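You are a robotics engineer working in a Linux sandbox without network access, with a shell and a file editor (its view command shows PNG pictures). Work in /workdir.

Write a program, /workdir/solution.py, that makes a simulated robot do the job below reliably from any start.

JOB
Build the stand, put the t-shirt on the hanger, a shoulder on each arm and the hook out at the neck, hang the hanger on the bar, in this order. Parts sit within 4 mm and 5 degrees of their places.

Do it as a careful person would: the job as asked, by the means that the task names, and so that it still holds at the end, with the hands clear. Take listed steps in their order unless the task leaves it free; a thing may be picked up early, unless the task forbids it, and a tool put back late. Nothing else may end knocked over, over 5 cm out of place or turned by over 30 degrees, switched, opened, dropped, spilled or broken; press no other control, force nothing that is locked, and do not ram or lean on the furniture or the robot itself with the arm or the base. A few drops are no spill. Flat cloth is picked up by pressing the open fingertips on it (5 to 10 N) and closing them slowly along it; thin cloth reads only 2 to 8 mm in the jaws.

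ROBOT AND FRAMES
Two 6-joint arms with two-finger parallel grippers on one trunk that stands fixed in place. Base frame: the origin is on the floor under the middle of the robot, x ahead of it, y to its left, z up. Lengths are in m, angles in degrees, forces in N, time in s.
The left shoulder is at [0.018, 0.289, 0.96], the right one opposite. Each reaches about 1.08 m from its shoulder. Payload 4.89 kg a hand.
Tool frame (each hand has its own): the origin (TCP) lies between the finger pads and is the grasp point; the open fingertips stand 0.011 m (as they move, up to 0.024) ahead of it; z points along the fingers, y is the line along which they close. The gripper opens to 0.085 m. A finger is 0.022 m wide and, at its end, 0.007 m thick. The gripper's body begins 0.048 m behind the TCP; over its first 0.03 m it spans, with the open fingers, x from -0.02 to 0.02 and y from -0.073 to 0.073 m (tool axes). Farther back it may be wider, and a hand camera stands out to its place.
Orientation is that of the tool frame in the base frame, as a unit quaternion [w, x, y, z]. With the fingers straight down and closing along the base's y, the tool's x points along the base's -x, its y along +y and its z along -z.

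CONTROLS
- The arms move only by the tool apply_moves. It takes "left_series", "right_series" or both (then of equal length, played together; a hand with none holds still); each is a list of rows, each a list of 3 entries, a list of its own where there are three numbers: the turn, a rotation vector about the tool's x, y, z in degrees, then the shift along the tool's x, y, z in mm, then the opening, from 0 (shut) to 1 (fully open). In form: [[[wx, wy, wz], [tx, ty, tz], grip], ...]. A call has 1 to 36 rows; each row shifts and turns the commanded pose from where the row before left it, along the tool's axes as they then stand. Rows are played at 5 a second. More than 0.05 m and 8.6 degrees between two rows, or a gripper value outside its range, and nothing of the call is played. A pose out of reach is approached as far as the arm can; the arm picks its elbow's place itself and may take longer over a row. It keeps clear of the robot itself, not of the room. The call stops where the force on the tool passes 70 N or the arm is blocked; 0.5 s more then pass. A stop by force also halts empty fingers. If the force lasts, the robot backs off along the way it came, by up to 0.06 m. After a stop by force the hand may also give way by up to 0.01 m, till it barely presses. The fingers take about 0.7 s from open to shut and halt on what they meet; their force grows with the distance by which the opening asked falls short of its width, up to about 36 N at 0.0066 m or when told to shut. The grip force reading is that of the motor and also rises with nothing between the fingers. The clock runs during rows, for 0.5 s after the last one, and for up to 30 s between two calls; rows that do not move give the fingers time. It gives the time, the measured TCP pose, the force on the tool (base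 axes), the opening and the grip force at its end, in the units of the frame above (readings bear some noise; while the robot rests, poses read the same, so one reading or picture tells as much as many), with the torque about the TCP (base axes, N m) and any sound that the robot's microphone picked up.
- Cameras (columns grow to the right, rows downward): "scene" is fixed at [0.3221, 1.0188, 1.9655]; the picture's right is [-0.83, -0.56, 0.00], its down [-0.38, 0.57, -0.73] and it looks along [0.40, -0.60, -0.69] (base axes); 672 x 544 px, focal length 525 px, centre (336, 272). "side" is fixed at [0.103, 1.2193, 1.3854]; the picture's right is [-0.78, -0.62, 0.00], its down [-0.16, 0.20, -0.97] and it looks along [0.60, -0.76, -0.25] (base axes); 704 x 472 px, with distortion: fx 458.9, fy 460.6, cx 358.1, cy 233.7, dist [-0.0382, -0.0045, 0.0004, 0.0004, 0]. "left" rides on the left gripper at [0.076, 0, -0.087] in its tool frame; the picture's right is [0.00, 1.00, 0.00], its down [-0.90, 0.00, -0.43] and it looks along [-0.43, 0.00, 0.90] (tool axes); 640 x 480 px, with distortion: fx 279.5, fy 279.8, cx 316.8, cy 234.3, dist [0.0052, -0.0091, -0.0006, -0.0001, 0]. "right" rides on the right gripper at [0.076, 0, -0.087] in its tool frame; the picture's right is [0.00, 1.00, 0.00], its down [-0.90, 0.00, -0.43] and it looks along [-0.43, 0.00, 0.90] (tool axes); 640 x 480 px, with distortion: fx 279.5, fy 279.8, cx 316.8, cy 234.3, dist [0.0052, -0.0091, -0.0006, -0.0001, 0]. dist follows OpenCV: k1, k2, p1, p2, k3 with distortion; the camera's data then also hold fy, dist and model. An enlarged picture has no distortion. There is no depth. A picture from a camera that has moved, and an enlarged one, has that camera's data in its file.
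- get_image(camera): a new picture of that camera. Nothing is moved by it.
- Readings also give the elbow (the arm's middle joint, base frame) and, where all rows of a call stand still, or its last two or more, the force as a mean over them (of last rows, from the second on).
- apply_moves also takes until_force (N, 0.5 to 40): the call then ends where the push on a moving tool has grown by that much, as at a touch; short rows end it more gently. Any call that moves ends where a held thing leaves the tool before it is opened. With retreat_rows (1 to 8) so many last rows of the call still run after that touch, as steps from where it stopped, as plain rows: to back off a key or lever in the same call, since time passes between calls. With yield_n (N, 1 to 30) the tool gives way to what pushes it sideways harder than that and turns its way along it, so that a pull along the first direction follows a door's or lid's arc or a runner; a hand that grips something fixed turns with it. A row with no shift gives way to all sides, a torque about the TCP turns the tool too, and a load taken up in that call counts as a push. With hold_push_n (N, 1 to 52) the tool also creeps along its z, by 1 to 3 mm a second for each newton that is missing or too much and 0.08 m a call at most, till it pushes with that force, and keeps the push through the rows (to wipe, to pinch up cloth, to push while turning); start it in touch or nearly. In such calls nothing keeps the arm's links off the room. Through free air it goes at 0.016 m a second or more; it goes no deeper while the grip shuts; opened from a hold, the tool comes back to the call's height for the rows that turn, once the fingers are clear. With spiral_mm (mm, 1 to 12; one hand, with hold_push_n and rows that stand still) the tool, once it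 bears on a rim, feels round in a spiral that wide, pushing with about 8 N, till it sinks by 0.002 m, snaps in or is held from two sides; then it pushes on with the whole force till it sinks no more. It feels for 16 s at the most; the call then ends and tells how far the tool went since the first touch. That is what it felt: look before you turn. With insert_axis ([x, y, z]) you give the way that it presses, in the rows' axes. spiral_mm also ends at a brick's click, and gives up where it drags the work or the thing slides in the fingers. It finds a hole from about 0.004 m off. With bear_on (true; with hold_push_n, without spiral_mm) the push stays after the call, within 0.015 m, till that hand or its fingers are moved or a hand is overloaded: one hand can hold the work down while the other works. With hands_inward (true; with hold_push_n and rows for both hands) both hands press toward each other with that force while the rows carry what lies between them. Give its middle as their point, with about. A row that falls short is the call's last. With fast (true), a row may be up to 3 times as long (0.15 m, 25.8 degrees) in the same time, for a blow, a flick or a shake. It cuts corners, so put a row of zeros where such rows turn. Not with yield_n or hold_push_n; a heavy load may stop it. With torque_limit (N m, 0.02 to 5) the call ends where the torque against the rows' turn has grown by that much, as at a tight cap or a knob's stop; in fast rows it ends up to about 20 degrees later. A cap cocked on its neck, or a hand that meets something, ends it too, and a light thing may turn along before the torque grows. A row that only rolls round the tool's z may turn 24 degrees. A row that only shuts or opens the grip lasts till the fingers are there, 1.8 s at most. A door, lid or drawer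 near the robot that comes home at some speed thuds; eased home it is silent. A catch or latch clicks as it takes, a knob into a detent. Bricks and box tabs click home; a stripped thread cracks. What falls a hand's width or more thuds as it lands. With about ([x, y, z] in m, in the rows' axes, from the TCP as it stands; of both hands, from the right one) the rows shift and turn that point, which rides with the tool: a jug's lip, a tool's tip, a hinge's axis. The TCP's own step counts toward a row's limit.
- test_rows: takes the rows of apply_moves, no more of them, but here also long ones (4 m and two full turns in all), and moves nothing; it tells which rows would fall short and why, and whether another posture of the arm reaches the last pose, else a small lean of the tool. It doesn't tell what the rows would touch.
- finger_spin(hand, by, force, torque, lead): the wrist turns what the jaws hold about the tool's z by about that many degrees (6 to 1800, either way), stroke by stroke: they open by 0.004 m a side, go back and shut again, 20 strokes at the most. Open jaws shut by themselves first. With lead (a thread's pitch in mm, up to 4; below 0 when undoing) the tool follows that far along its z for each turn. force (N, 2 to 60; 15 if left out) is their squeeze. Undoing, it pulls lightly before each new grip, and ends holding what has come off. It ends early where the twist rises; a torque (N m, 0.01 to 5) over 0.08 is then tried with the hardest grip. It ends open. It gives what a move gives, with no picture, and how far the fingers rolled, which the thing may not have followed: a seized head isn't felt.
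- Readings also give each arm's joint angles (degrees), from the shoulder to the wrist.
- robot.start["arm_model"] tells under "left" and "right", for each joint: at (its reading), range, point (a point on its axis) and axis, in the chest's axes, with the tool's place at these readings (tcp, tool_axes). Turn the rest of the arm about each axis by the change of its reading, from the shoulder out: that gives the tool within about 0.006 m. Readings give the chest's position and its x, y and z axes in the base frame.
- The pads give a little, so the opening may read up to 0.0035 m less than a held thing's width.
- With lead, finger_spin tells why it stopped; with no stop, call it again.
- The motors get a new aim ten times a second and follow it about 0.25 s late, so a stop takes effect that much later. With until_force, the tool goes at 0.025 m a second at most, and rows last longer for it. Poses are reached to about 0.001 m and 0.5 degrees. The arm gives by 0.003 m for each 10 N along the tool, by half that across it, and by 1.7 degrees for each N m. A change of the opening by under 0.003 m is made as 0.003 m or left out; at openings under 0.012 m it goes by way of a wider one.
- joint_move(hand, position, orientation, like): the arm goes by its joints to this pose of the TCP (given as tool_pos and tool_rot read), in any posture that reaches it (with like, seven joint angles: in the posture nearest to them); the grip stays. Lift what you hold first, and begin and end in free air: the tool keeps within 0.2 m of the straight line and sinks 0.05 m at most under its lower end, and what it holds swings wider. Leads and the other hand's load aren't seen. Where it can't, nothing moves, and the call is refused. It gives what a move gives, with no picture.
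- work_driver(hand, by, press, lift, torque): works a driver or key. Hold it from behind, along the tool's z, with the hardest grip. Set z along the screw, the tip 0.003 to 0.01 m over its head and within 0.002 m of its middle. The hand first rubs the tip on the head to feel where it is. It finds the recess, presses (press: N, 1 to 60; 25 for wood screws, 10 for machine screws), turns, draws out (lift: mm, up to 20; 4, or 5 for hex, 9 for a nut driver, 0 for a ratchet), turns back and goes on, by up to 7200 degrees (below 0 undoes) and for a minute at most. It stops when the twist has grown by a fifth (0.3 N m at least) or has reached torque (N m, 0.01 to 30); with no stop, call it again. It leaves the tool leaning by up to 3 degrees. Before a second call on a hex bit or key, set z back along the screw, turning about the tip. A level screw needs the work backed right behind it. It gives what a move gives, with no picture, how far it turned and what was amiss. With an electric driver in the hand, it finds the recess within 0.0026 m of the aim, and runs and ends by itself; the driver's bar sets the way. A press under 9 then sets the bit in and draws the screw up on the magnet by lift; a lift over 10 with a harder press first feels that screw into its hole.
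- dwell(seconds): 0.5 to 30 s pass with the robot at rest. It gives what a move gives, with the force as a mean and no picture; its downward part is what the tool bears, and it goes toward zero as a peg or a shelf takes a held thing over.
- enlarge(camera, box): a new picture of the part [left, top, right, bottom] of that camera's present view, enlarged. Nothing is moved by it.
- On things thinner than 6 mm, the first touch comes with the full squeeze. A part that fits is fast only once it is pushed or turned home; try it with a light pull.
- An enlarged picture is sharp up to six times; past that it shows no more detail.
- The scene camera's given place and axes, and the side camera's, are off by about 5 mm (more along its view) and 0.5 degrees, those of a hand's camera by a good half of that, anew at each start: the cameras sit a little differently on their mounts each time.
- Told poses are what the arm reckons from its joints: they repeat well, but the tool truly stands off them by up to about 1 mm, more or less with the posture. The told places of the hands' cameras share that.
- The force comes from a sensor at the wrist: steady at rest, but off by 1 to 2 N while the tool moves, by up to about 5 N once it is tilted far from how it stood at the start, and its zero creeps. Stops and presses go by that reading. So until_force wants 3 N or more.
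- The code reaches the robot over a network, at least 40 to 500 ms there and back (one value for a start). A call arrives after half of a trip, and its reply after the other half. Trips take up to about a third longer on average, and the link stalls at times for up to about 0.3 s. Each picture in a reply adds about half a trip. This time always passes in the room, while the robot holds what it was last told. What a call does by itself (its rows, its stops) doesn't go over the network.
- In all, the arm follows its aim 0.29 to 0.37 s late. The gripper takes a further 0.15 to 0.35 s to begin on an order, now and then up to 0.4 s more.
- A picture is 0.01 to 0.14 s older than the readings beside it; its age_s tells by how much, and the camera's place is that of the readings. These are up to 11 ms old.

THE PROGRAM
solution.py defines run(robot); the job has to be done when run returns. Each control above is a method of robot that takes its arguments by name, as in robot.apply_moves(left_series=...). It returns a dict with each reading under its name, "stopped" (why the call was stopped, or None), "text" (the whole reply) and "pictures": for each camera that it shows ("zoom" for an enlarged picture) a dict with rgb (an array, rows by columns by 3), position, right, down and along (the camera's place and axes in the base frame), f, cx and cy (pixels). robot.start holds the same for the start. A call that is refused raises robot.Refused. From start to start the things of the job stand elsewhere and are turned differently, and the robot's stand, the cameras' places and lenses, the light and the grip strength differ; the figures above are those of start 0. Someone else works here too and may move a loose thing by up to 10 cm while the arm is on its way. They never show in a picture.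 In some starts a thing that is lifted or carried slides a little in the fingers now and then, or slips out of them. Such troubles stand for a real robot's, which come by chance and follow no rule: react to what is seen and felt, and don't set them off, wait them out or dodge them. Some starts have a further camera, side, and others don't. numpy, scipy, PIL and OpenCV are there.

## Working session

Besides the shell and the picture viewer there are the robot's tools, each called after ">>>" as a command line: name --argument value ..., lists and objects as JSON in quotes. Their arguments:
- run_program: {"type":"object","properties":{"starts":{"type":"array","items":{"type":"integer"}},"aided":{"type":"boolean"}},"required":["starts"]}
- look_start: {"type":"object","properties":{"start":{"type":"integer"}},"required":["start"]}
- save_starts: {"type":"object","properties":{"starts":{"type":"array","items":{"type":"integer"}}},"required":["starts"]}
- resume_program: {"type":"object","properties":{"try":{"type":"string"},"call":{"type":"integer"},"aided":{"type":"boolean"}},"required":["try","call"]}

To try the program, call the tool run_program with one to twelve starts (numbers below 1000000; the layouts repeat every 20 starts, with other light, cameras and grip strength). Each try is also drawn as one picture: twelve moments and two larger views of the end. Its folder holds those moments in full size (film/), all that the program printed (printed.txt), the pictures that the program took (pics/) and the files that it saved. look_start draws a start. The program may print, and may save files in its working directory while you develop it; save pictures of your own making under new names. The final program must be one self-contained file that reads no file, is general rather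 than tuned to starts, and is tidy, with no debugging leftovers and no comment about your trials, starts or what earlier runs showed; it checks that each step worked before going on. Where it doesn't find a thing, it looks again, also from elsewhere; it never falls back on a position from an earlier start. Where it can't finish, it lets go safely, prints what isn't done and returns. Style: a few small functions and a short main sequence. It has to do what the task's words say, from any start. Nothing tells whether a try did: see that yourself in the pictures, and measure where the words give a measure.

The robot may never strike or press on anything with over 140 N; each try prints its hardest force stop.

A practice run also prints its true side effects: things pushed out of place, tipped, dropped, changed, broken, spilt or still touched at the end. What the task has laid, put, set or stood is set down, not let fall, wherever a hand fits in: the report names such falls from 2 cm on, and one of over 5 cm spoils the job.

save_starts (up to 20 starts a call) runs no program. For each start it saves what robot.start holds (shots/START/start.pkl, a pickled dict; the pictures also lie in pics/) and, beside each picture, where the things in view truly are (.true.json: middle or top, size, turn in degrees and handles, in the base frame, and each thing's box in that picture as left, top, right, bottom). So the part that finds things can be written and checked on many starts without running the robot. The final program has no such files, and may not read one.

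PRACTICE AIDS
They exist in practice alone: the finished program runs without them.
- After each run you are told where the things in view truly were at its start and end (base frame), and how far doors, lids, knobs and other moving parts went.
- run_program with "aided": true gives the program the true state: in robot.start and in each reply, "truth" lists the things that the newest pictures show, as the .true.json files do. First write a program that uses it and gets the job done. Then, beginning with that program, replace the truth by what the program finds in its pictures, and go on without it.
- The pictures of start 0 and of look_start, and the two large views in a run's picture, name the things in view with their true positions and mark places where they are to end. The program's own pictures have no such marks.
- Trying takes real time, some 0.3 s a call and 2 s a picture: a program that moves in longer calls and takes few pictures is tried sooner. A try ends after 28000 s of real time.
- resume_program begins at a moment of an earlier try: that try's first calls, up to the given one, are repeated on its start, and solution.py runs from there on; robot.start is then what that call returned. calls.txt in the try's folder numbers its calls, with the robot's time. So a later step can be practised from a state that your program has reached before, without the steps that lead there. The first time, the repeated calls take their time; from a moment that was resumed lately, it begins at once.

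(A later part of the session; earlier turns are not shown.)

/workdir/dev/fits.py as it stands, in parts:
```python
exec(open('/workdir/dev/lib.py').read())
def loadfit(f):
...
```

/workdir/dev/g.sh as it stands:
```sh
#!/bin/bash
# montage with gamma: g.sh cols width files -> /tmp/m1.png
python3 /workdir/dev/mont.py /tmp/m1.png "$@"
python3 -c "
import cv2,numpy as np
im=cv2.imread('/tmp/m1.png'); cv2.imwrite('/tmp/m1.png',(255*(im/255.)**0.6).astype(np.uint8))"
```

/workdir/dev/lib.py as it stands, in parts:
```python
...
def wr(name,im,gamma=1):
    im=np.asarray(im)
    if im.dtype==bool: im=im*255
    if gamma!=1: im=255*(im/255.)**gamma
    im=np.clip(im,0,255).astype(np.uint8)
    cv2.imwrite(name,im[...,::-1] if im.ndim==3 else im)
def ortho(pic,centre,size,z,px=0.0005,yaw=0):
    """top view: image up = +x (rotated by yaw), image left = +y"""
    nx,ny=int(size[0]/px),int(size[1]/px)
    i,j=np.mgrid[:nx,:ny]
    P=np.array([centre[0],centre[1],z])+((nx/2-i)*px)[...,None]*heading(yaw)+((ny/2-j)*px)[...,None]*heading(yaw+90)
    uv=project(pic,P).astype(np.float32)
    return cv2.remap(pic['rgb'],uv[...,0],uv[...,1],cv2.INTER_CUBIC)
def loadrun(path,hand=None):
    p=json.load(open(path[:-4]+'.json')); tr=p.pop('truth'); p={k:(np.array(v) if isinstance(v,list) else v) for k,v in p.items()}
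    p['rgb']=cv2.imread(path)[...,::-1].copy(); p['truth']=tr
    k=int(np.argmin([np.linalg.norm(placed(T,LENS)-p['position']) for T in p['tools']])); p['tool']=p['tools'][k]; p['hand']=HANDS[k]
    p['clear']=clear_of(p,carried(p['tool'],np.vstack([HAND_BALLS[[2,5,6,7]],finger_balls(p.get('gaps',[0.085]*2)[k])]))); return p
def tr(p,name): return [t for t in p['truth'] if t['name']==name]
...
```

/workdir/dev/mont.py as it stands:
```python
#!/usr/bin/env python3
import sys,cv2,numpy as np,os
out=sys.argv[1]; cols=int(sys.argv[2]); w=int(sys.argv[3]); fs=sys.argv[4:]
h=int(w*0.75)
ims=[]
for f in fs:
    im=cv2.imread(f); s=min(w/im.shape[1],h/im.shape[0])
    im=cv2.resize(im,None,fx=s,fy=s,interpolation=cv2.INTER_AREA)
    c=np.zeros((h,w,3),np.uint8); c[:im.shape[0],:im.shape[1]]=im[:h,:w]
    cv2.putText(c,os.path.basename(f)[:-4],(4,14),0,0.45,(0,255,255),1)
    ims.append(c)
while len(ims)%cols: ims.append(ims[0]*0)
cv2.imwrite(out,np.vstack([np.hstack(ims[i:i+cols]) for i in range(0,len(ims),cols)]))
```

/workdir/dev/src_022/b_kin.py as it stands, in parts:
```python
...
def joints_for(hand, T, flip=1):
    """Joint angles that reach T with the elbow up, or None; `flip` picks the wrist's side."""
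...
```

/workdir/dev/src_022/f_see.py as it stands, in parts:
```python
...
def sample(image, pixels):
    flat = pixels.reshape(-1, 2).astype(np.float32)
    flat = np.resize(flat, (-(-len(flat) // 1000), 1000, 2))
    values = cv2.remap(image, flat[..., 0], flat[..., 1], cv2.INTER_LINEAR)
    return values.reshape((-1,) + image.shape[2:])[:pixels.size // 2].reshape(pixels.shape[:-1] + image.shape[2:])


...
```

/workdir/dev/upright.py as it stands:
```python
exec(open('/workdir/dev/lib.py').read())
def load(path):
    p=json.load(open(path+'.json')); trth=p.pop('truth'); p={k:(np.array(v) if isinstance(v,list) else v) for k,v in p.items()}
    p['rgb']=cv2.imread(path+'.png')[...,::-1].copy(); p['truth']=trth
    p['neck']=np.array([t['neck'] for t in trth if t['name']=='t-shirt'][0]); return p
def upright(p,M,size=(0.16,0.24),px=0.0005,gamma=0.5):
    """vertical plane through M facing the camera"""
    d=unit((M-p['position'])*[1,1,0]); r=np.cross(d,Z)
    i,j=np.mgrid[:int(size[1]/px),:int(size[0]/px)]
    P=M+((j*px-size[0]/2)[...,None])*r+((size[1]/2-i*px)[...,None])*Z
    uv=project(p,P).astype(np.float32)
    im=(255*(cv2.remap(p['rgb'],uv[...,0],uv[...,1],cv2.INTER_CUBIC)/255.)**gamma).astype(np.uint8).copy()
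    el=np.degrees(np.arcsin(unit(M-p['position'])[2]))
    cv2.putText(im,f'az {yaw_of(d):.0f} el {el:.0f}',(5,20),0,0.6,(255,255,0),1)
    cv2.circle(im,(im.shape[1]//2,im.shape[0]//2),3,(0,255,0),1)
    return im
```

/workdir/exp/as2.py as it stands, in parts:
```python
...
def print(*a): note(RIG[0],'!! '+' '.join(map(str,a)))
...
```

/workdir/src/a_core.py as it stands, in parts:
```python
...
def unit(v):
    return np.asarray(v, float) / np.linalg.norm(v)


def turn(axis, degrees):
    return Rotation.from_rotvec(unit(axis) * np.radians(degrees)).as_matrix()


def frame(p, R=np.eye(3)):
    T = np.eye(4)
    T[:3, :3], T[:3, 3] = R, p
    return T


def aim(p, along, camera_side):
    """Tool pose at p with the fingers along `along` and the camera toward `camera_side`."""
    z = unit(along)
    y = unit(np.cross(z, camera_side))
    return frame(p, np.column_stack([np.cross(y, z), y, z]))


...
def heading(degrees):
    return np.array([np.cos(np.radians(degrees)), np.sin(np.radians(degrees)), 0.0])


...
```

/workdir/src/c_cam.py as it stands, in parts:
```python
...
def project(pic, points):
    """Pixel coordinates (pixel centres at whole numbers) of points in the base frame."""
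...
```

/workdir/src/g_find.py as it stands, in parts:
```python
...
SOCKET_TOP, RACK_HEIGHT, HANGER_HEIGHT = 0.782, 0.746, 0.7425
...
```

View /tmp/m1.png

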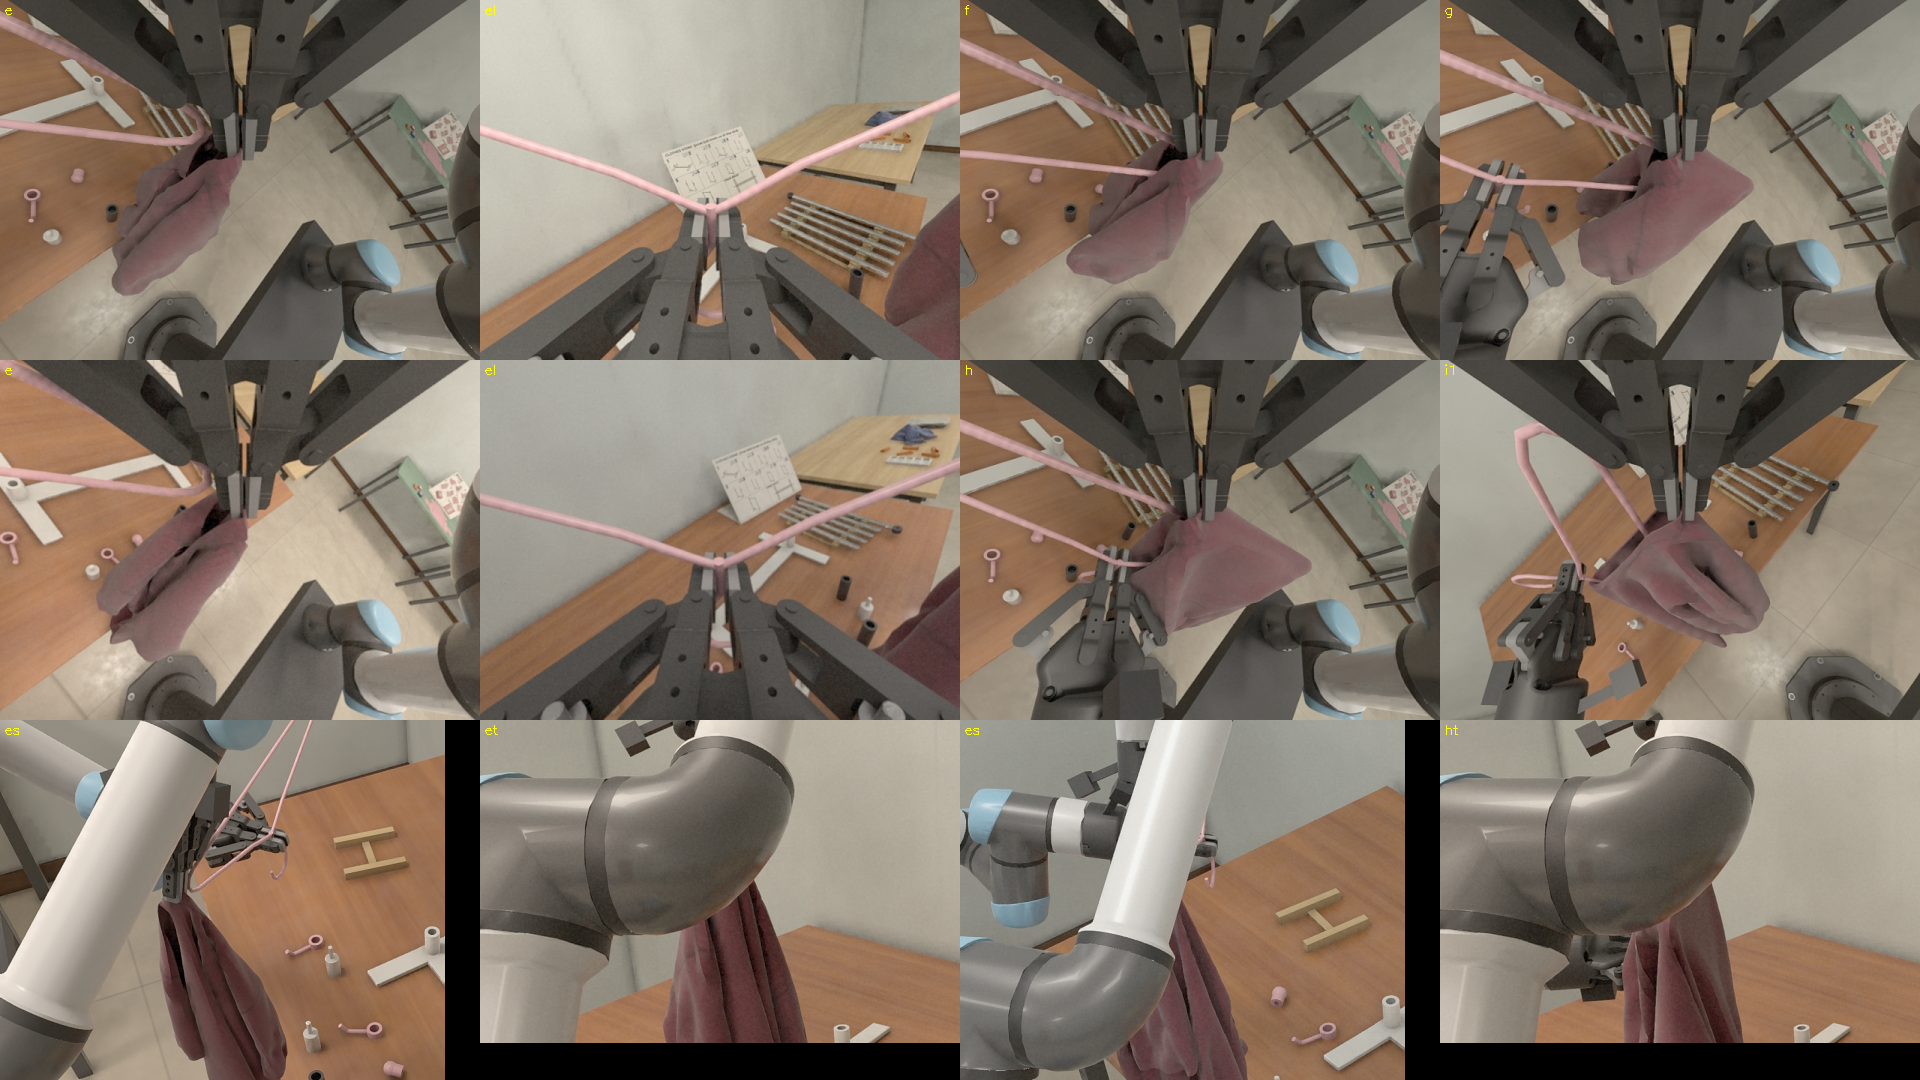

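```bash
cd /workdir && cut -c1-210 runs/017_start11/log.txt | tail -18; cut -c1-210 runs/017_start18/log.txt | tail -19; R=runs/017_start; dev/g.sh 4 480 ${R}11/i2.png ${R}11/i3.png ${R}11/i4.png ${R}11/i5.png ${R}18/i2.png ${R}18/i3.png ${R}18/i4.png ${R}18/i5.png  ${R}18/i5l.png ${R}18/i7l.png ${R}18/z.png ${R}18/zl.png && echo ok
```

```text
t=51.6 e gaps 0.0059 0.0018 F [-1.3  1.3 -3.6] [-0.5  0.  -2.1] T [-0.33, -0.39, -0.09] neck [0.481, -0.055, 1.239] [(45.0, 173)]
t=55.7 f gaps 0.0059 0.0018 F [ 2.1  4.8 -8.1] [-3.3 -2.8  2.2] T [-0.05, -0.58, -0.22] neck [0.479, -0.056, 1.24] [(45.0, 170)]
t=58.9 g gaps 0.0059 0.0018 F [-0.9  2.  -3.5] [-1.5 -0.3 -1.7] T [-0.24, -0.33, -0.12] neck [0.479, -0.057, 1.238] [(45.0, 172)]
t=62.2 h gaps 0.0059 0.0018 F [-1.4  2.  -2.9] [-1.1 -0.5 -1.7] T [-0.2, -0.27, -0.08] neck [0.477, -0.057, 1.238] [(45.0, 172)]
   None off L [-0.00091624 -0.00020153  0.00075513] R [ 0.      0.0002 -0.0004]
t=66.9 i0 gaps 0.0059 0.0018 F [-1.9  0.5 -1. ] [ 0.6  1.  -2.7] T [-0.35, -0.27, -0.13] neck [0.489, -0.043, 1.235] [(46.0, 103)]
   None off L [-0.00217623 -0.00146151  0.00159565] R [ 0.0016  0.0016 -0.0026]
t=70.5 i1 gaps 0.0059 0.0018 F [-8.  -5.   3.1] [ 6.2  6.7 -7.1] T [-0.58, -0.18, -0.15] neck [0.494, -0.036, 1.233] [(-137.0, 79)]
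   None off L [-0.0041859  -0.00547118 -0.001895  ] R [0.003  0.0034 0.0035]
t=75.5 i2 gaps 0.0063 0.0021 F [-21.4 -17.7  -6.2] [18.3 19.3  2.6] T [-0.54, -0.02, -0.17] neck [0.501, -0.028, 1.252] [(-136.0, 37)]
   None off L [-0.00213398 -0.00261927 -0.00094255] R [0.001  0.0012 0.0039]
t=78.9 i3 gaps 0.0073 0.0038 F [-26.6 -23.   -9.9] [24.4 24.9  6.3] T [-0.64, 0.09, -0.22] neck [0.499, -0.03, 1.25] [(-135.0, 34)]
   None off L [ 0.00564867  0.00526339 -0.00661509] R [-0.002  -0.0014  0.0103]
t=82.4 i4 gaps 0.0077 0.0053 F [-13.7 -10.2 -26.6] [11.9 11.8 22.4] T [-0.28, -0.25, -0.16] neck [0.494, -0.033, 1.255] [(-135.0, 37)]
   None off L [ 0.00930168  0.0097164  -0.00054973] R [-0.0057 -0.0056 -0.003 ]
t=85.5 i5 gaps 0.0088 0.0035 F [ 12.4  16.2 -25.6] [-8.7 -9.  21. ] T [0.07, -0.48, -0.1] neck [0.489, -0.039, 1.244] [(-135.0, 24)]
   stopped in row 7 (left hand): the force on the tool passed its limit at 83 N (the readings are from after the stop); the commanded pose is now the measured one off L [0.03112289 0.03663761 0.01708196] R [-0.
t=89.2 i6 gaps 0.0101 0.0024 F [-0.6  3.4 -5.7] [-2.1 -2.1  2.1] T [0.13, -0.55, -0.02] neck [0.48, -0.049, 1.232] [(-134.0, 17)]
t=144.9 h gaps 0.0063 0.0015 F [ 0.  -1.5  0.3] [-1.   1.2 -0.1] T [0.0, -0.05, -0.12] neck [0.676, 0.008, 0.788] [(54.0, 90)]
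   None off L [-1.16658921e-04 -7.93916846e-05 -2.96344962e-04] R [-0.00035815  0.00014068 -0.0004    ]
t=148.7 i0 gaps 0.0063 0.0015 F [-0.3 -2.8 -1. ] [-0.5  2.7  1.3] T [0.0, -0.02, -0.14] neck [0.657, -0.037, 0.812] [(53.0, 88)]
   None off L [-9.16658921e-04 -3.37939168e-03 -9.63449621e-05] R [-0.00033084  0.00274104  0.0006    ]
t=151.6 i1 gaps 0.0063 0.0015 F [  0.3 -11.3  -1.3] [-1.1 13.4  1. ] T [-0.1, 0.05, -0.22] neck [0.636, -0.072, 0.812] [(51.0, 87)]
   None off L [-0.00071666 -0.00607939  0.00050366] R [-0.00021969  0.00545164  0.001     ]
t=154.5 i2 gaps 0.0063 0.0021 F [ -1.3 -29.3  -1.6] [ 0.1 31.5 -0.5] T [-0.2, 0.05, -0.36] neck [0.617, -0.098, 0.813] [(50.0, 87)]
   None off L [-0.00101666 -0.00267939  0.00020366] R [0.00071183 0.00304209 0.002     ]
t=157.3 i3 gaps 0.0069 0.0021 F [ -4.3 -38.6  -2.1] [ 3.6 40.8 -0.1] T [-0.21, 0.09, -0.49] neck [0.599, -0.095, 0.81] [(49.0, 87)]
   None off L [-0.00181666 -0.00217939 -0.00069634] R [0.00040642 0.00252546 0.0005    ]
t=160.3 i4 gaps 0.0069 0.0021 F [ -8.7 -44.8  -2.6] [ 7.7 47.9  0.2] T [-0.18, 0.05, -0.56] neck [0.583, -0.097, 0.808] [(49.0, 87)]
   None off L [-5.16658921e-04 -7.93916846e-05 -8.96344962e-04] R [4.29852028e-04 2.28825455e-05 3.00000000e-04]
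t=162.9 i5 gaps 0.0069 0.0021 F [-11.5 -43.4  -2.9] [10.7 46.4  0.1] T [-0.16, 0.11, -0.57] neck [0.568, -0.091, 0.809] [(50.0, 86)]
   None off L [0.00438334 0.01392061 0.00100366] R [ 0.00241825 -0.01262418 -0.0059    ]
t=166.5 i6 gaps 0.0069 0.0015 F [-1.4 -2.7 -0.2] [-0.2  5.5 -2.2] T [0.05, -0.06, -0.05] neck [0.567, -0.026, 0.828] [(51.0, 86)]
   None off L [0.00018334 0.00092061 0.00030366] R [-0.00144953 -0.00458627 -0.0011    ]
t=169.5 i7 gaps 0.0069 0.0015 F [ 0.1  1.1 -0.8] [-0.6  1.2 -1.5] T [-0.05, 0.02, -0.01] neck [0.584, 0.049, 0.82] [(51.0, 87)]
t=175.2 y gaps 0.0069 0.0336 F [-0.2 -0.7 -0.5] [ 0.   0.2 -0.3] T [0.14, 0.0, -0.02] neck [0.574, 0.038, 0.804] [(51.0, 87)]
t=183.0 z gaps 0.0063 0.0336 F [ 0.6 -1.8 -3.6] [-0.9 -0.3  2.4] T [-0.06, -0.38, 0.12] neck [0.656, 0.296, 1.302] [(-114.0, 3)]
ok
```

View /tmp/m1.png

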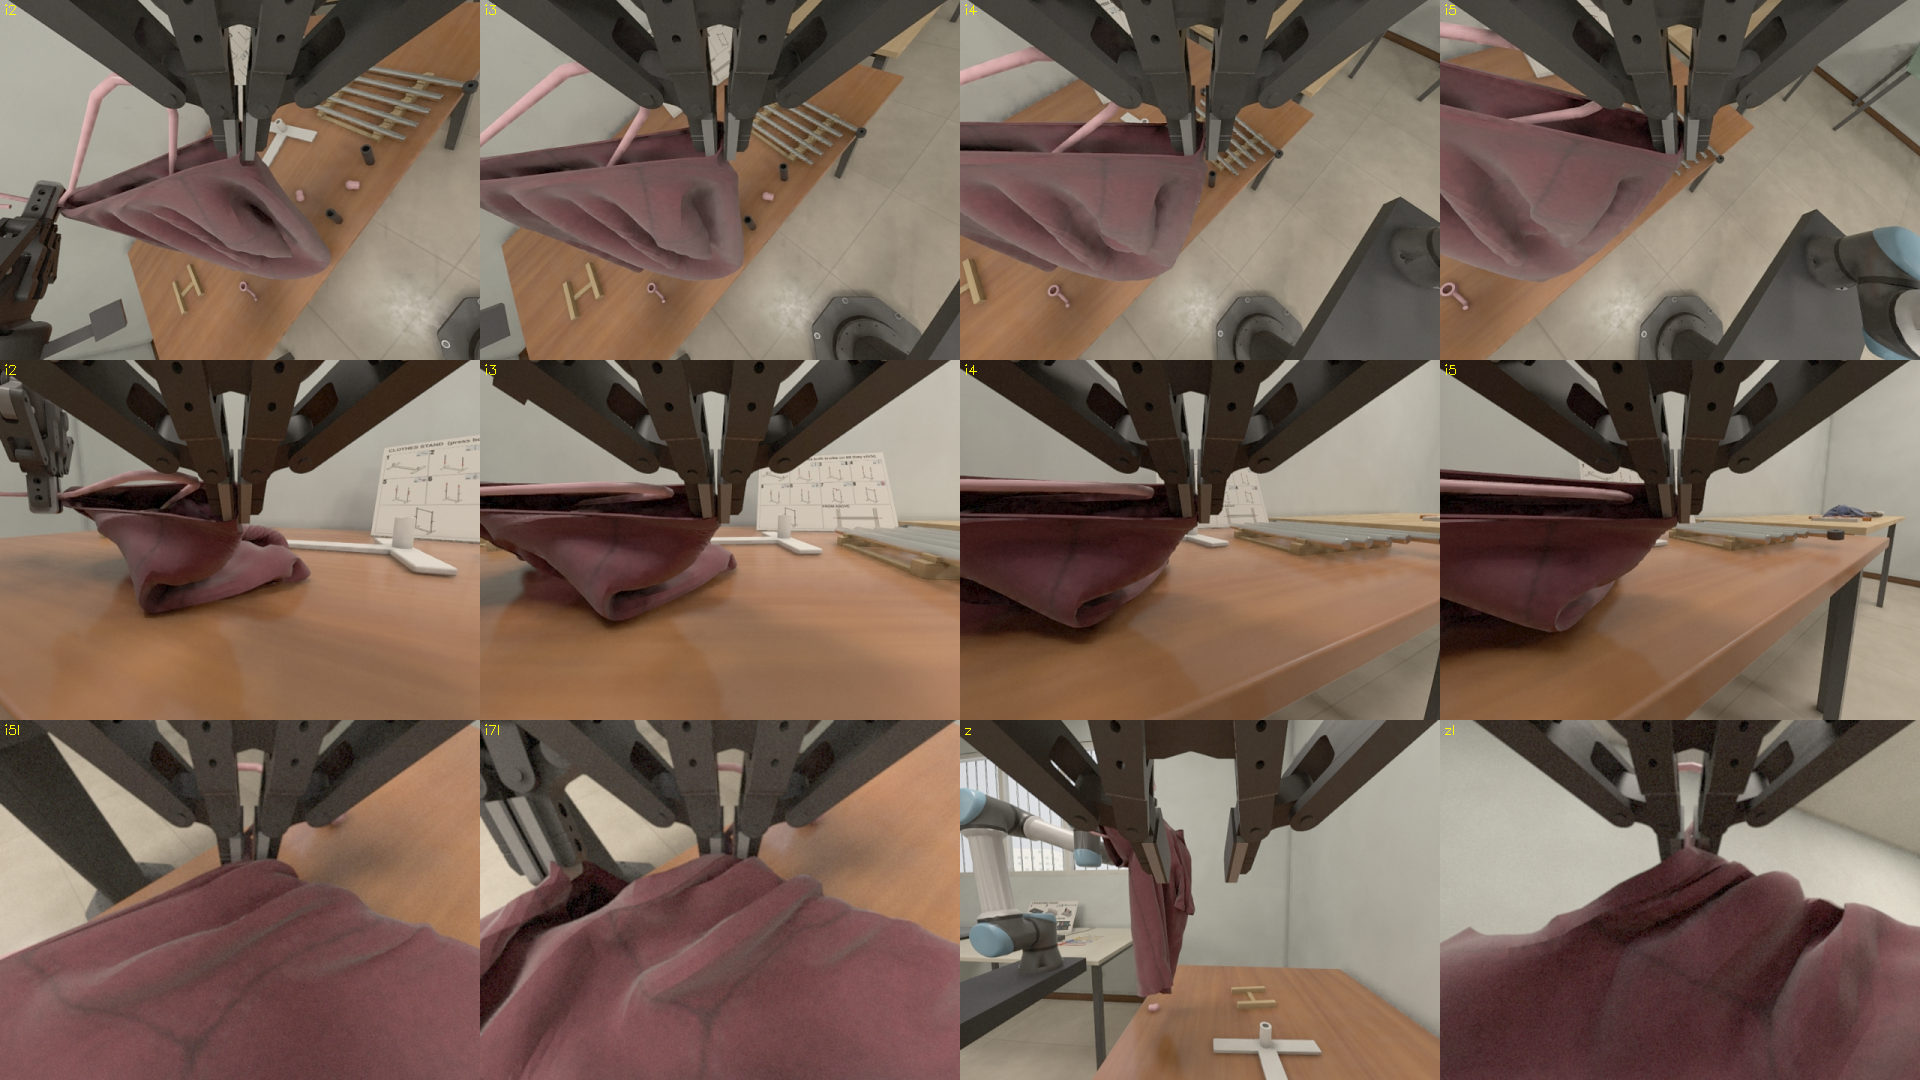

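```bash
cd /workdir && cat > /tmp/u.py <<'E'
exec(open('/workdir/dev/upright.py').read())
rows=[]
for nm in ('a0','b0'):
    ims=[]
    for n in (1,5,10,11,12,13):
        p=load(f'runs/022_start{n}/{nm}_right'); ims.append(upright(p,p['neck'],size=(0.16,0.2)))
        if nm=='a0': print(n,p['neck'],p['tools'][0][:3,3],p['position'])
    rows.append(np.hstack(ims))
wr('/tmp/m1.png',np.vstack(rows))
E
python3 /tmp/u.py; ls runs/02[12]_start*/[ab][01]_right.png | wc -l
```

```text
1 [0.62  0.093 1.076] [0.5802 0.1499 1.3896] [ 0.446  -0.0455  1.1376]
5 [0.61  0.097 1.075] [0.5803 0.1502 1.3903] [ 0.4454 -0.0466  1.1357]
10 [0.616 0.102 1.073] [0.5799 0.1501 1.39  ] [ 0.444  -0.0485  1.1376]
11 [0.612 0.107 1.071] [0.5803 0.1502 1.39  ] [ 0.4447 -0.0463  1.1347]
12 [0.62  0.102 1.076] [0.5805 0.1503 1.3904] [ 0.4458 -0.0455  1.1382]
13 [0.623 0.097 1.074] [0.5805 0.1471 1.3879] [ 0.4425 -0.0468  1.1393]
28
```

View /tmp/m1.png

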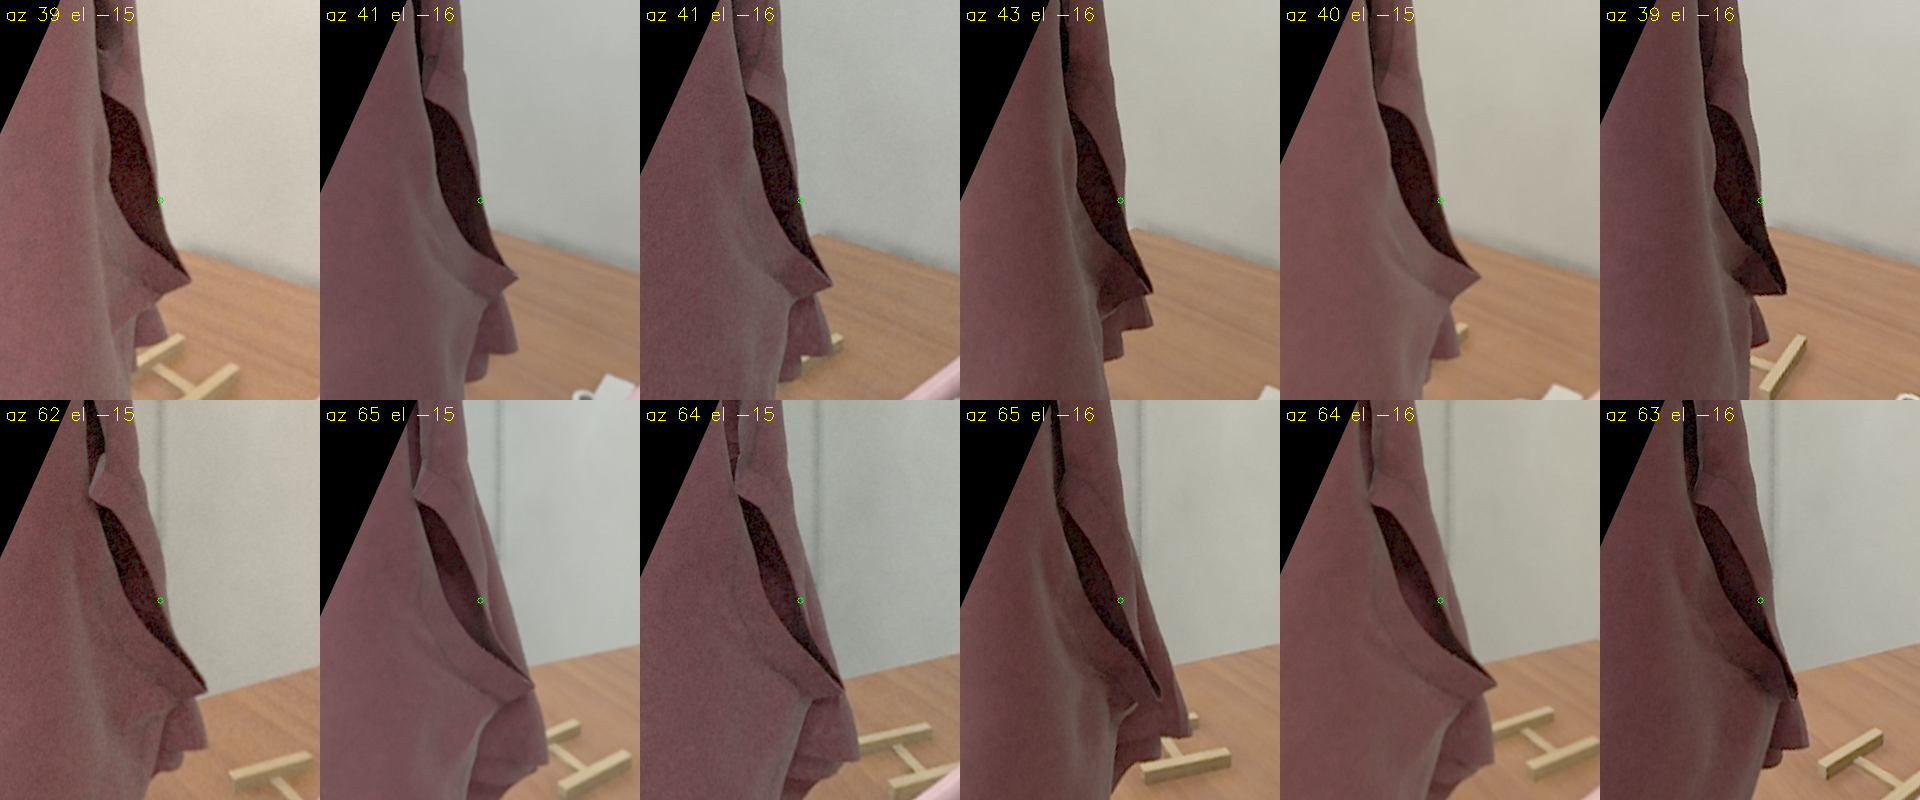

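```bash
cd /workdir
cat > /tmp/u.py <<'E'
exec(open('/workdir/dev/upright.py').read())
def slit_in(pic, near):
    ahead = unit((near - pic['position']) * [1, 1, 0])
    down, right = np.mgrid[-130:130, -100:100][..., None] / 1000
    grid = near + right * np.cross(ahead, Z) - down * Z
    pixels = project(pic, grid)
    r, g, b = np.moveaxis(cv2.GaussianBlur(sample(pic['rgb'].astype(np.float32), pixels), (0, 0), 1), -1, 0)
    cloth = (r > 1.4 * g) & (b > 0.88 * g - 4) & (r>3)
    lit=np.percentile(r[cloth],70)
    dark = cloth & (r < 0.42 * lit)
    print(int(lit),np.median(np.dstack([r,g,b])[cloth&~dark],0),np.median(np.dstack([r,g,b])[dark],0),end=' | ')
    im=255*(np.dstack([r,g,b])/255)**0.6; im[dark]=[0,0,255]; im[~cloth]*=0.4
    return im
fs=sorted(glob.glob('runs/02[12]_start*/[ab][01]_right.png')); ims=[]
for f in fs:
    p=load(f[:-4]); ims.append(slit_in(p,np.array([0.62,0.1,1.075])))
ims+=[ims[0]*0]*(-len(ims)%10)
wr('/tmp/m1.png',np.vstack([np.hstack(ims[k:k+10]) for k in range(0,len(ims),10)]))
E
python3 /tmp/u.py
```

```text
71 [68.5899 33.9975 33.1875] [17.8061  5.3633  4.7474] | 65 [61.4552 29.8218 29.1089] [16.1291  4.6889  4.4194] | 55 [53.2757 24.3361 23.4893] [11.7414  3.4939  3.2076] | 55 [51.3561 23.5118 22.5656] [13.4122  4.1713  3.9156] | 45 [43.9683 21.4225 22.5122] [6.6944 2.4131 2.4628] | 46 [44.653  21.8828 23.0646] [8.3169 2.9165 3.0937] | 47 [45.71   22.3516 23.3211] [11.2872  3.9958  4.3889] | 49 [46.887  23.7443 24.5564] [10.89    4.3503  4.4968] | 42 [38.3815 18.1226 17.2954] [9.0722 2.9187 2.5679] | 43 [39.2241 18.5099 17.8249] [10.9651  3.0367  2.7937] | 39 [36.5858 15.809  14.9956] [7.7694 2.2708 2.1901] | 37 [34.7876 14.5411 13.804 ] [11.6482  2.9497  2.6085] | 55 [53.7701 24.8993 24.0489] [8.5624 2.4905 2.0615] | 62 [59.919  28.7438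 27.7481] [14.1446  4.1871  3.8501] | 50 [48.2502 21.5716 20.4747] [10.1078  3.1088  2.781 ] | 52 [48.468  22.4287 21.1495] [12.6447  4.0757  3.7293] | 41 [38.267  17.7763 17.6921] [9.7766 2.9356 2.7958] | 36 [33.6281 14.0868 13.8832] [8.4104 2.4161 2.3246] | 36 [35.1809 14.3178 13.9808] [8.6914 2.343  2.2677] | 33 [29.9785 11.2062 10.9527] [7.9165 2.5214 2.4144] | 63 [61.4641 29.6097 28.7819] [12.4709  3.2238  2.6757] | 61 [59.4794 27.7548 26.9851] [11.6996  3.1512  2.9554] | 58 [57.0872 26.422  25.4277] [14.3172  4.3867  4.0788] | 50 [46.9398 21.3816 20.3493] [13.9777  4.195   3.9821] | 46 [43.9288 21.8586 23.6733] [7.337  2.3691 2.4192] | 51 [49.7407 25.5964 27.3641] [9.0207 3.1967 3.3867] | 52 [50.2379 25.1119 26.9074] [14.1523  4.9729  5.5604] | 44 [41.5316 20.0197 21.5838] [10.7496  4.5389  4.7495] | 
```

View /tmp/m1.png

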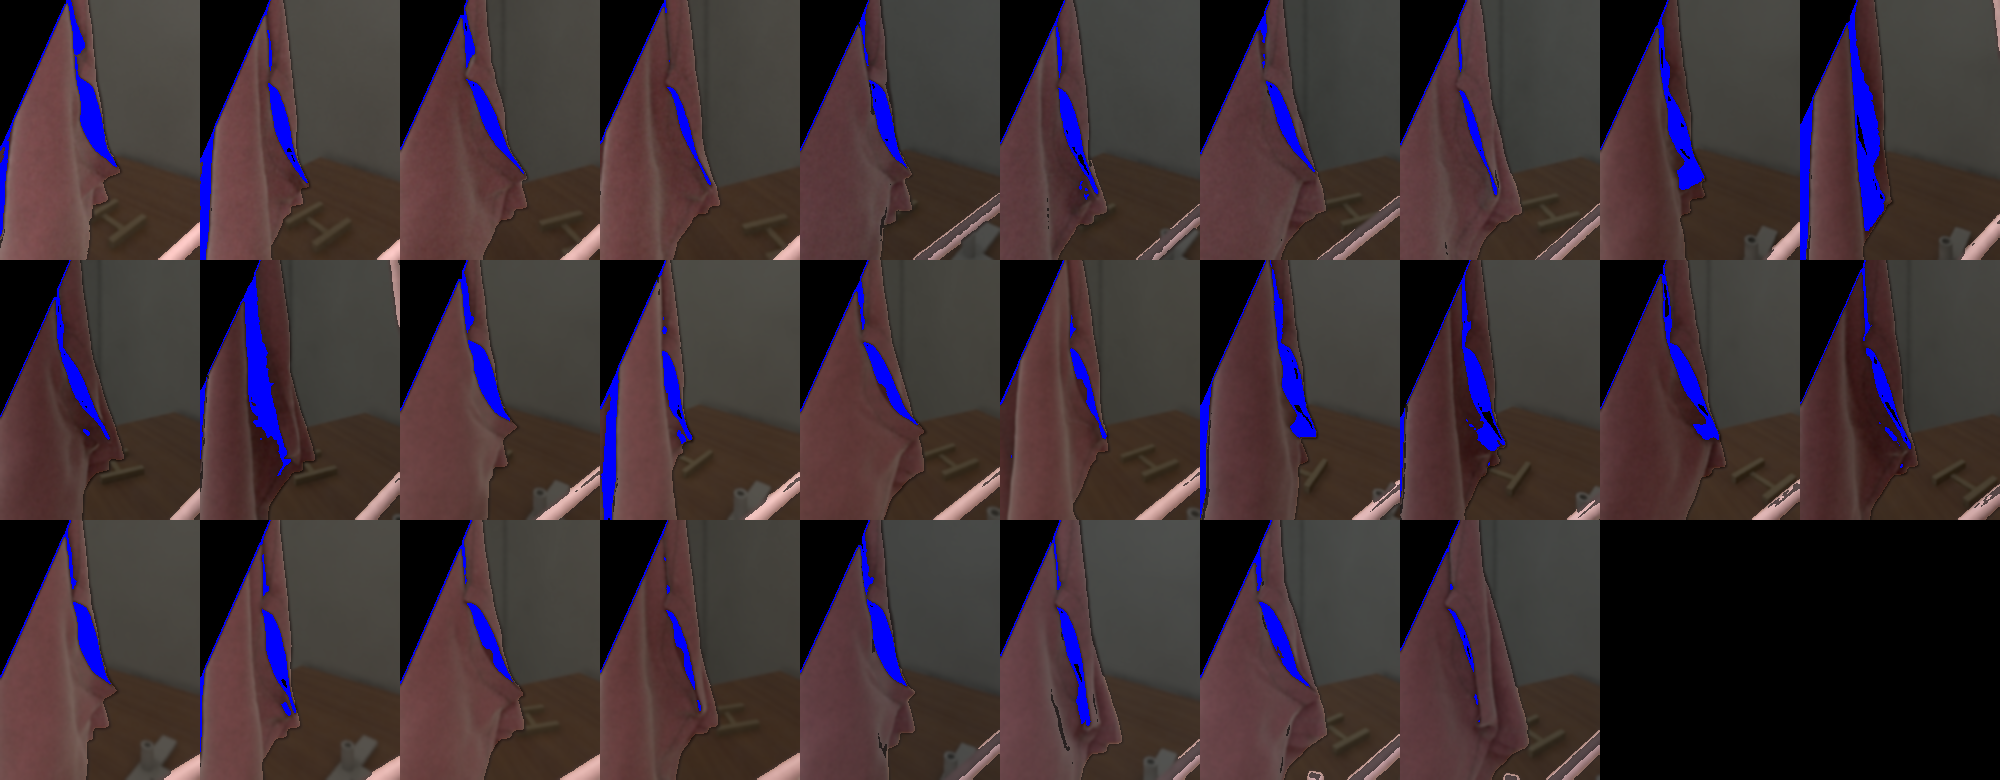

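```bash
cd /workdir && ls runs/018_start59 | tr '\n' ' ' | cut -c1-600; ls -d runs/018*| tr '\n' ' '; python3 - <<'E'
import json,glob
for f in glob.glob('/workdir/shots/0/pics/*scene.true.json'):
    for t in json.load(open(f))['things']:
        if t['name'] in('t-shirt','hanger'): print(t)
    print([t['name'] for t in json.load(open(f))['things']])
E
```

```text
bar11.json bar11.png cal_left2.json cal_left2.png cal_left3.json cal_left3.png cal_left4.json cal_left4.png cal_left5.json cal_left5.png cal_right2.json cal_right2.png cal_right3.json cal_right3.png cal_right4.json cal_right4.png cal_right5.json cal_right5.png calls.txt film.png head10.json head10.png head5.json head5.png ho375.json ho375.png ho517.json ho517.png ho89.json ho89.png hook4.json hook4.png hook9.json hook9.png in102.json in102.png in172.json in172.png in246.json in246.png in301.json in301.png in388.json in388.png in460.json in460.png joiner3.json joiner3.png joiner8.json joiner8.p
runs/018_start107 runs/018_start20 runs/018_start208 runs/018_start26 runs/018_start33 runs/018_start41 runs/018_start54 runs/018_start59 {'name': 't-shirt', 'centre': [0.629, 0.54, 0.755], 'corners': [[0.532, 0.633, 0.734], [0.536, 0.516, 0.745], [0.648, 0.42, 0.723], [0.738, 0.557, 0.723]], 'top_z': 0.824, 'own_corners': [[0.596, 0.523, 0.734], [0.562, 0.552, 0.721], [0.607, 0.495, 0.721], [0.542, 0.607, 0.721]], 'lies_open': 0.15, 'neck': [0.671, 0.555, 0.722], 'box': [298, 441, 382, 544]}
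{'name': 'hanger', 'centre': [0.955, 0.56, 0.742], 'size': [0.367, 0.005, 0.198], 'yaw': -83.0, 'tilt': 90, 'foot_top_z': [0.74, 0.745], 'box': [197, 382, 295, 501]}
['rail base', 'steel tube', 'steel tube', 'tube joiner', 'side hook', 'post head', 'steel tube', 'steel tube', 'tube joiner', 'side hook', 'post head', 'top bar', 'end knob', 'end knob', 't-shirt', 'hanger']
```

```bash
cd /workdir && ls runs/018_start59 | grep -v json | grep -iv "^cal\|^ho\|^in\|^he\|^jo" | tr '\n' ' '; cat > /tmp/u.py <<'E'
exec(open('/workdir/dev/lib.py').read())
ims=[]
for d in sorted(glob.glob('runs/018_*')):
    best=None
    for f in glob.glob(d+'/s*.png'):
        if not os.path.exists(f[:-4]+'.json'): continue
        p=loadrun(f); s=tr(p,'t-shirt')
        if s:
            e=np.linalg.norm(p['position'][:2]-s[0]['centre'][:2]+[0.05,0])
            if best is None or e<best[0]: best=e,p,s[0]
    e,p,s=best; im=ortho(p,s['centre'],(0.36,0.36),0.73,0.00075); im=(255*(im/255.)**0.6).astype(np.uint8).copy()
    for c in s['corners'][:1]+s['own_corners']: cv2.circle(im,(int(240-(c[1]-s['centre'][1])/0.00075),int(240-(c[0]-s['centre'][0])/0.00075)),4,(0,255,0) if c is s['corners'][0] else (0,0,255),1)
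    cv2.putText(im,str((p['position']-s['centre']).round(2)),(5,20),0,0.6,(255,255,0),1); ims.append(im)
wr('/tmp/m1.png',np.vstack([np.hstack(ims[k:k+4]) for k in (0,4)]))
E
python3 /tmp/u.py && echo ok
```

```text
bar11.png film.png knob12.png knob13.png log.txt printed.txt rack.png solution.py sv_left0.png sv_left1.png sv_right0.png sv_right1.png ok
```

View /tmp/m1.png

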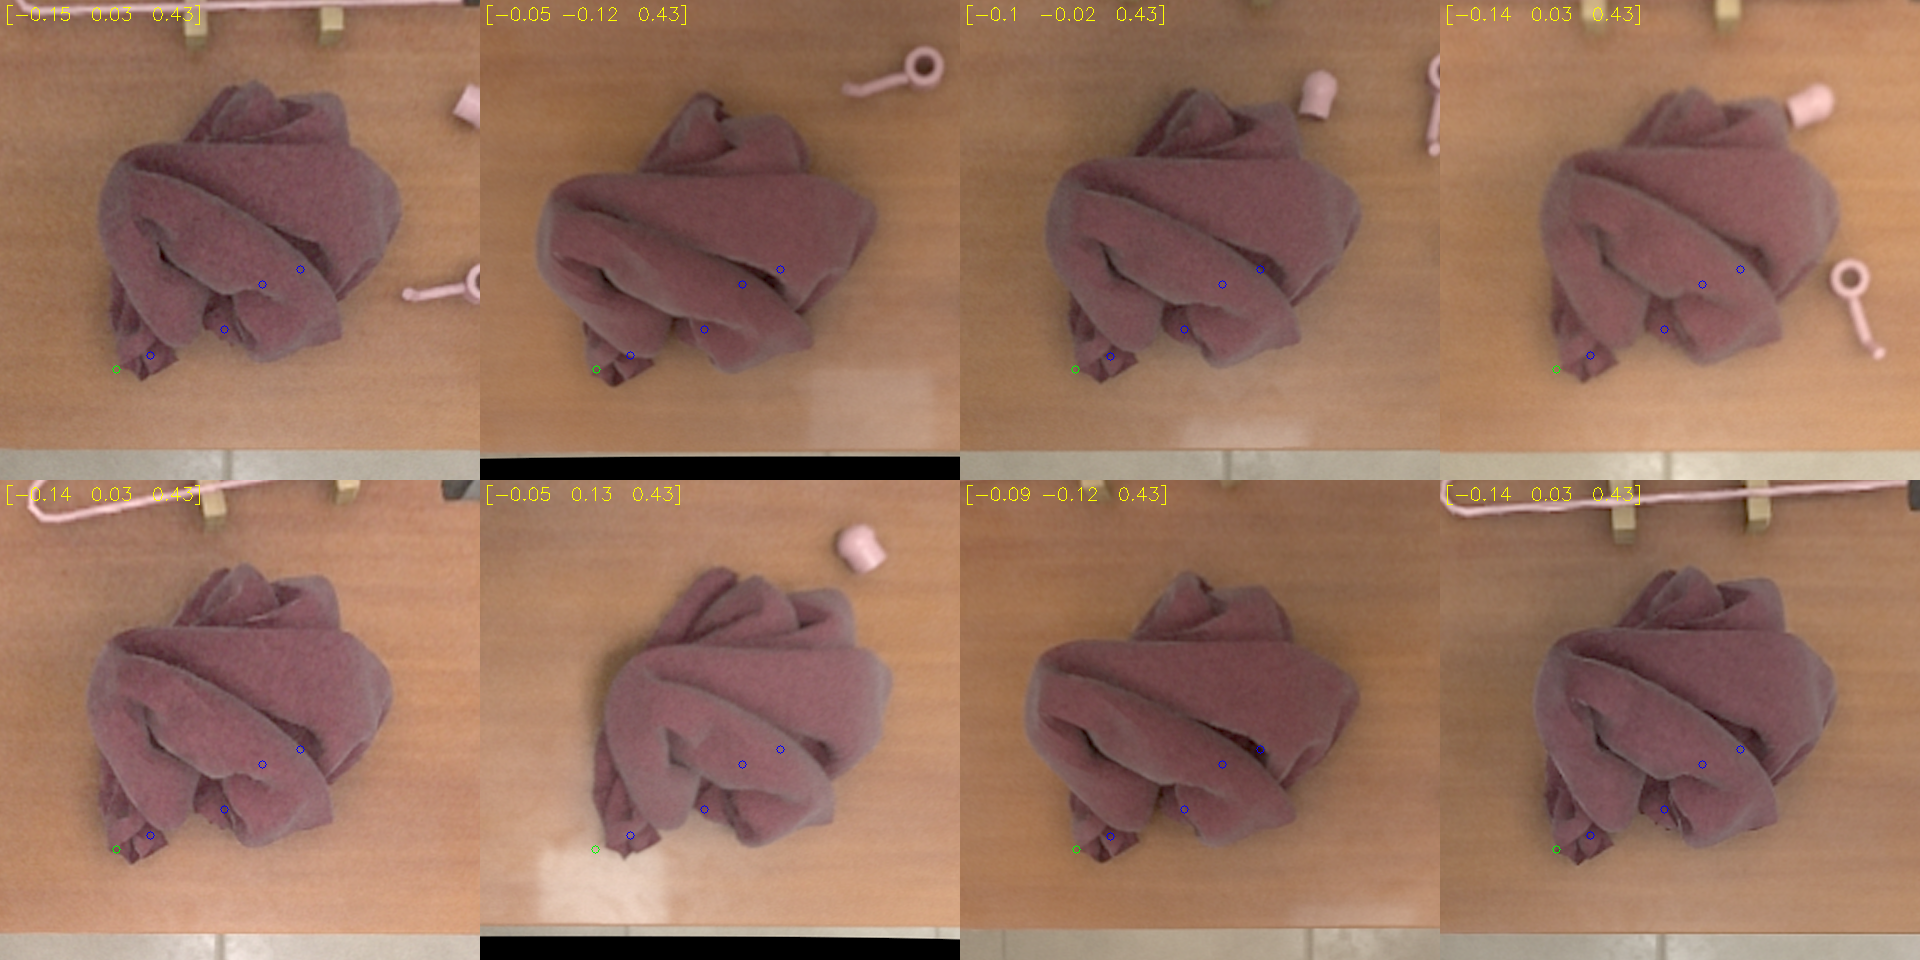

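```bash
cd /workdir && grep -n "def stem_grasp" -A9 exp/common.py; cat > /tmp/u.py <<'E'
exec(open('/workdir/dev/lib.py').read())
for n in range(20):
    th={}
    for f in glob.glob(f'/workdir/shots/{n}/pics/*.true.json'):
        for x in json.load(open(f))['things']: th[x['name']]=x
    t=th['hanger']; H=frame(np.r_[t['centre'][:2],HANGER_HEIGHT]+0.024*heading(t['yaw']+90),turn(Z,t['yaw']+180)@turn(X,90))
    b=th['rail base']; post=np.array(b['centre'])-0.2*heading(b['yaw'])*np.sign(-heading(b['yaw'])[1])
    out=[]
    for lean in (0,8,16,24,32):
        al=np.array([0,-np.cos(np.radians(lean)),np.sin(np.radians(lean))]); q=joints_for('left',H@aim(-0.003*al,al,-Z)); out.append(None if q is None else round(q[2]))
    print(n,H[:2,3].round(2),t['yaw'],'post',post[:2].round(2),b['yaw'],'shirt',th['t-shirt']['centre'][:2],out)
E
python3 /tmp/u.py
```

```text
85:def stem_grasp(H):
86-    for lean in range(0,70,2):
87-        z=np.array([0,np.sin(np.radians(lean)),-np.cos(np.radians(lean))])
88-        G=aim(np.array([0,0.025,0])-0.006*z,z,-Y)
89-        if min(slack(joints_for('left',shifted(H@G,dz*Z))) for dz in (0,0.05))>3: return G
90-def hang_pose(point,uv,phi,e=Y):
91-    """hanger frame: -u tip toward e at phi=0, down at 90; point uv at `point`"""
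92-    a=np.radians(phi); u=-e*np.cos(a)+Z*np.sin(a); v=Z*np.cos(a)+e*np.sin(a)
93-    return frame(np.array(point)-uv[0]*u-uv[1]*v,np.column_stack([u,v,np.cross(u,v)]))
94-def dark_hole(pic):
0 [0.98 0.56] -83.0 post [0.87 0.29] -95.0 shirt [0.629, 0.54] [None, 31, 45, 54, 60]
1 [1.01 0.3 ] -97.0 post [0.85 0.01] -90.0 shirt [0.629, 0.29] [None, 13, 34, 45, 53]
2 [1.07 0.4 ] -88.0 post [0.88 0.13] -90.0 shirt [0.729, 0.39] [None, None, None, 15, 31]
3 [1.01 0.51] -107.0 post [0.82 0.23] -79.0 shirt [0.679, 0.49] [None, 9, 32, 43, 51]
4 [1.04 0.52] -68.0 post [0.9  0.25] -89.0 shirt [0.679, 0.49] [None, None, 8, 30, 40]
5 [0.98 0.44] -82.0 post [0.88 0.18] -83.0 shirt [0.679, 0.44] [10, 35, 47, 56, 62]
6 [1.03 0.41] -90.0 post [0.93 0.13] -85.0 shirt [0.729, 0.39] [None, None, 25, 39, 47]
7 [1.01 0.38] -88.0 post [0.91 0.11] -91.0 shirt [0.729, 0.39] [None, 11, 34, 45, 52]
8 [1.   0.44] -93.0 post [0.91 0.16] -92.0 shirt [0.679, 0.44] [None, 27, 41, 51, 58]
9 [1.02 0.38] -105.0 post [0.9  0.14] -87.0 shirt [0.729, 0.39] [None, 6, 32, 44, 51]
10 [1.02 0.41] -96.0 post [0.93 0.16] -94.0 shirt [0.679, 0.39] [None, None, 31, 43, 51]
11 [0.94 0.48] -98.0 post [0.88 0.18] -84.0 shirt [0.679, 0.44] [37, 49, 59, 66, 72]
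12 [1.04 0.45] -88.0 post [0.87 0.2 ] -86.0 shirt [0.679, 0.44] [None, None, 21, 37, 46]
13 [1.02 0.38] -78.0 post [0.93 0.13] -91.0 shirt [0.729, 0.39] [None, None, 29, 41, 49]
14 [0.99 0.58] -83.0 post [0.91 0.28] -93.0 shirt [0.679, 0.54] [None, 20, 38, 48, 55]
15 [0.96 0.43] -82.0 post [0.92 0.17] -89.0 shirt [0.679, 0.39] [29, 44, 55, 62, 68]
16 [0.99 0.48] -101.0 post [0.91 0.21] -88.0 shirt [0.679, 0.44] [None, 29, 43, 52, 59]
17 [0.98 0.49] -75.0 post [0.91 0.18] -91.0 shirt [0.679, 0.44] [12, 35, 47, 56, 62]
18 [0.98 0.39] -81.0 post [0.91 0.15] -87.0 shirt [0.679, 0.39] [14, 36, 48, 56, 62]
19 [1.01 0.39] -86.0 post [0.94 0.14] -91.0 shirt [0.729, 0.39] [None, 18, 37, 47, 54]
```

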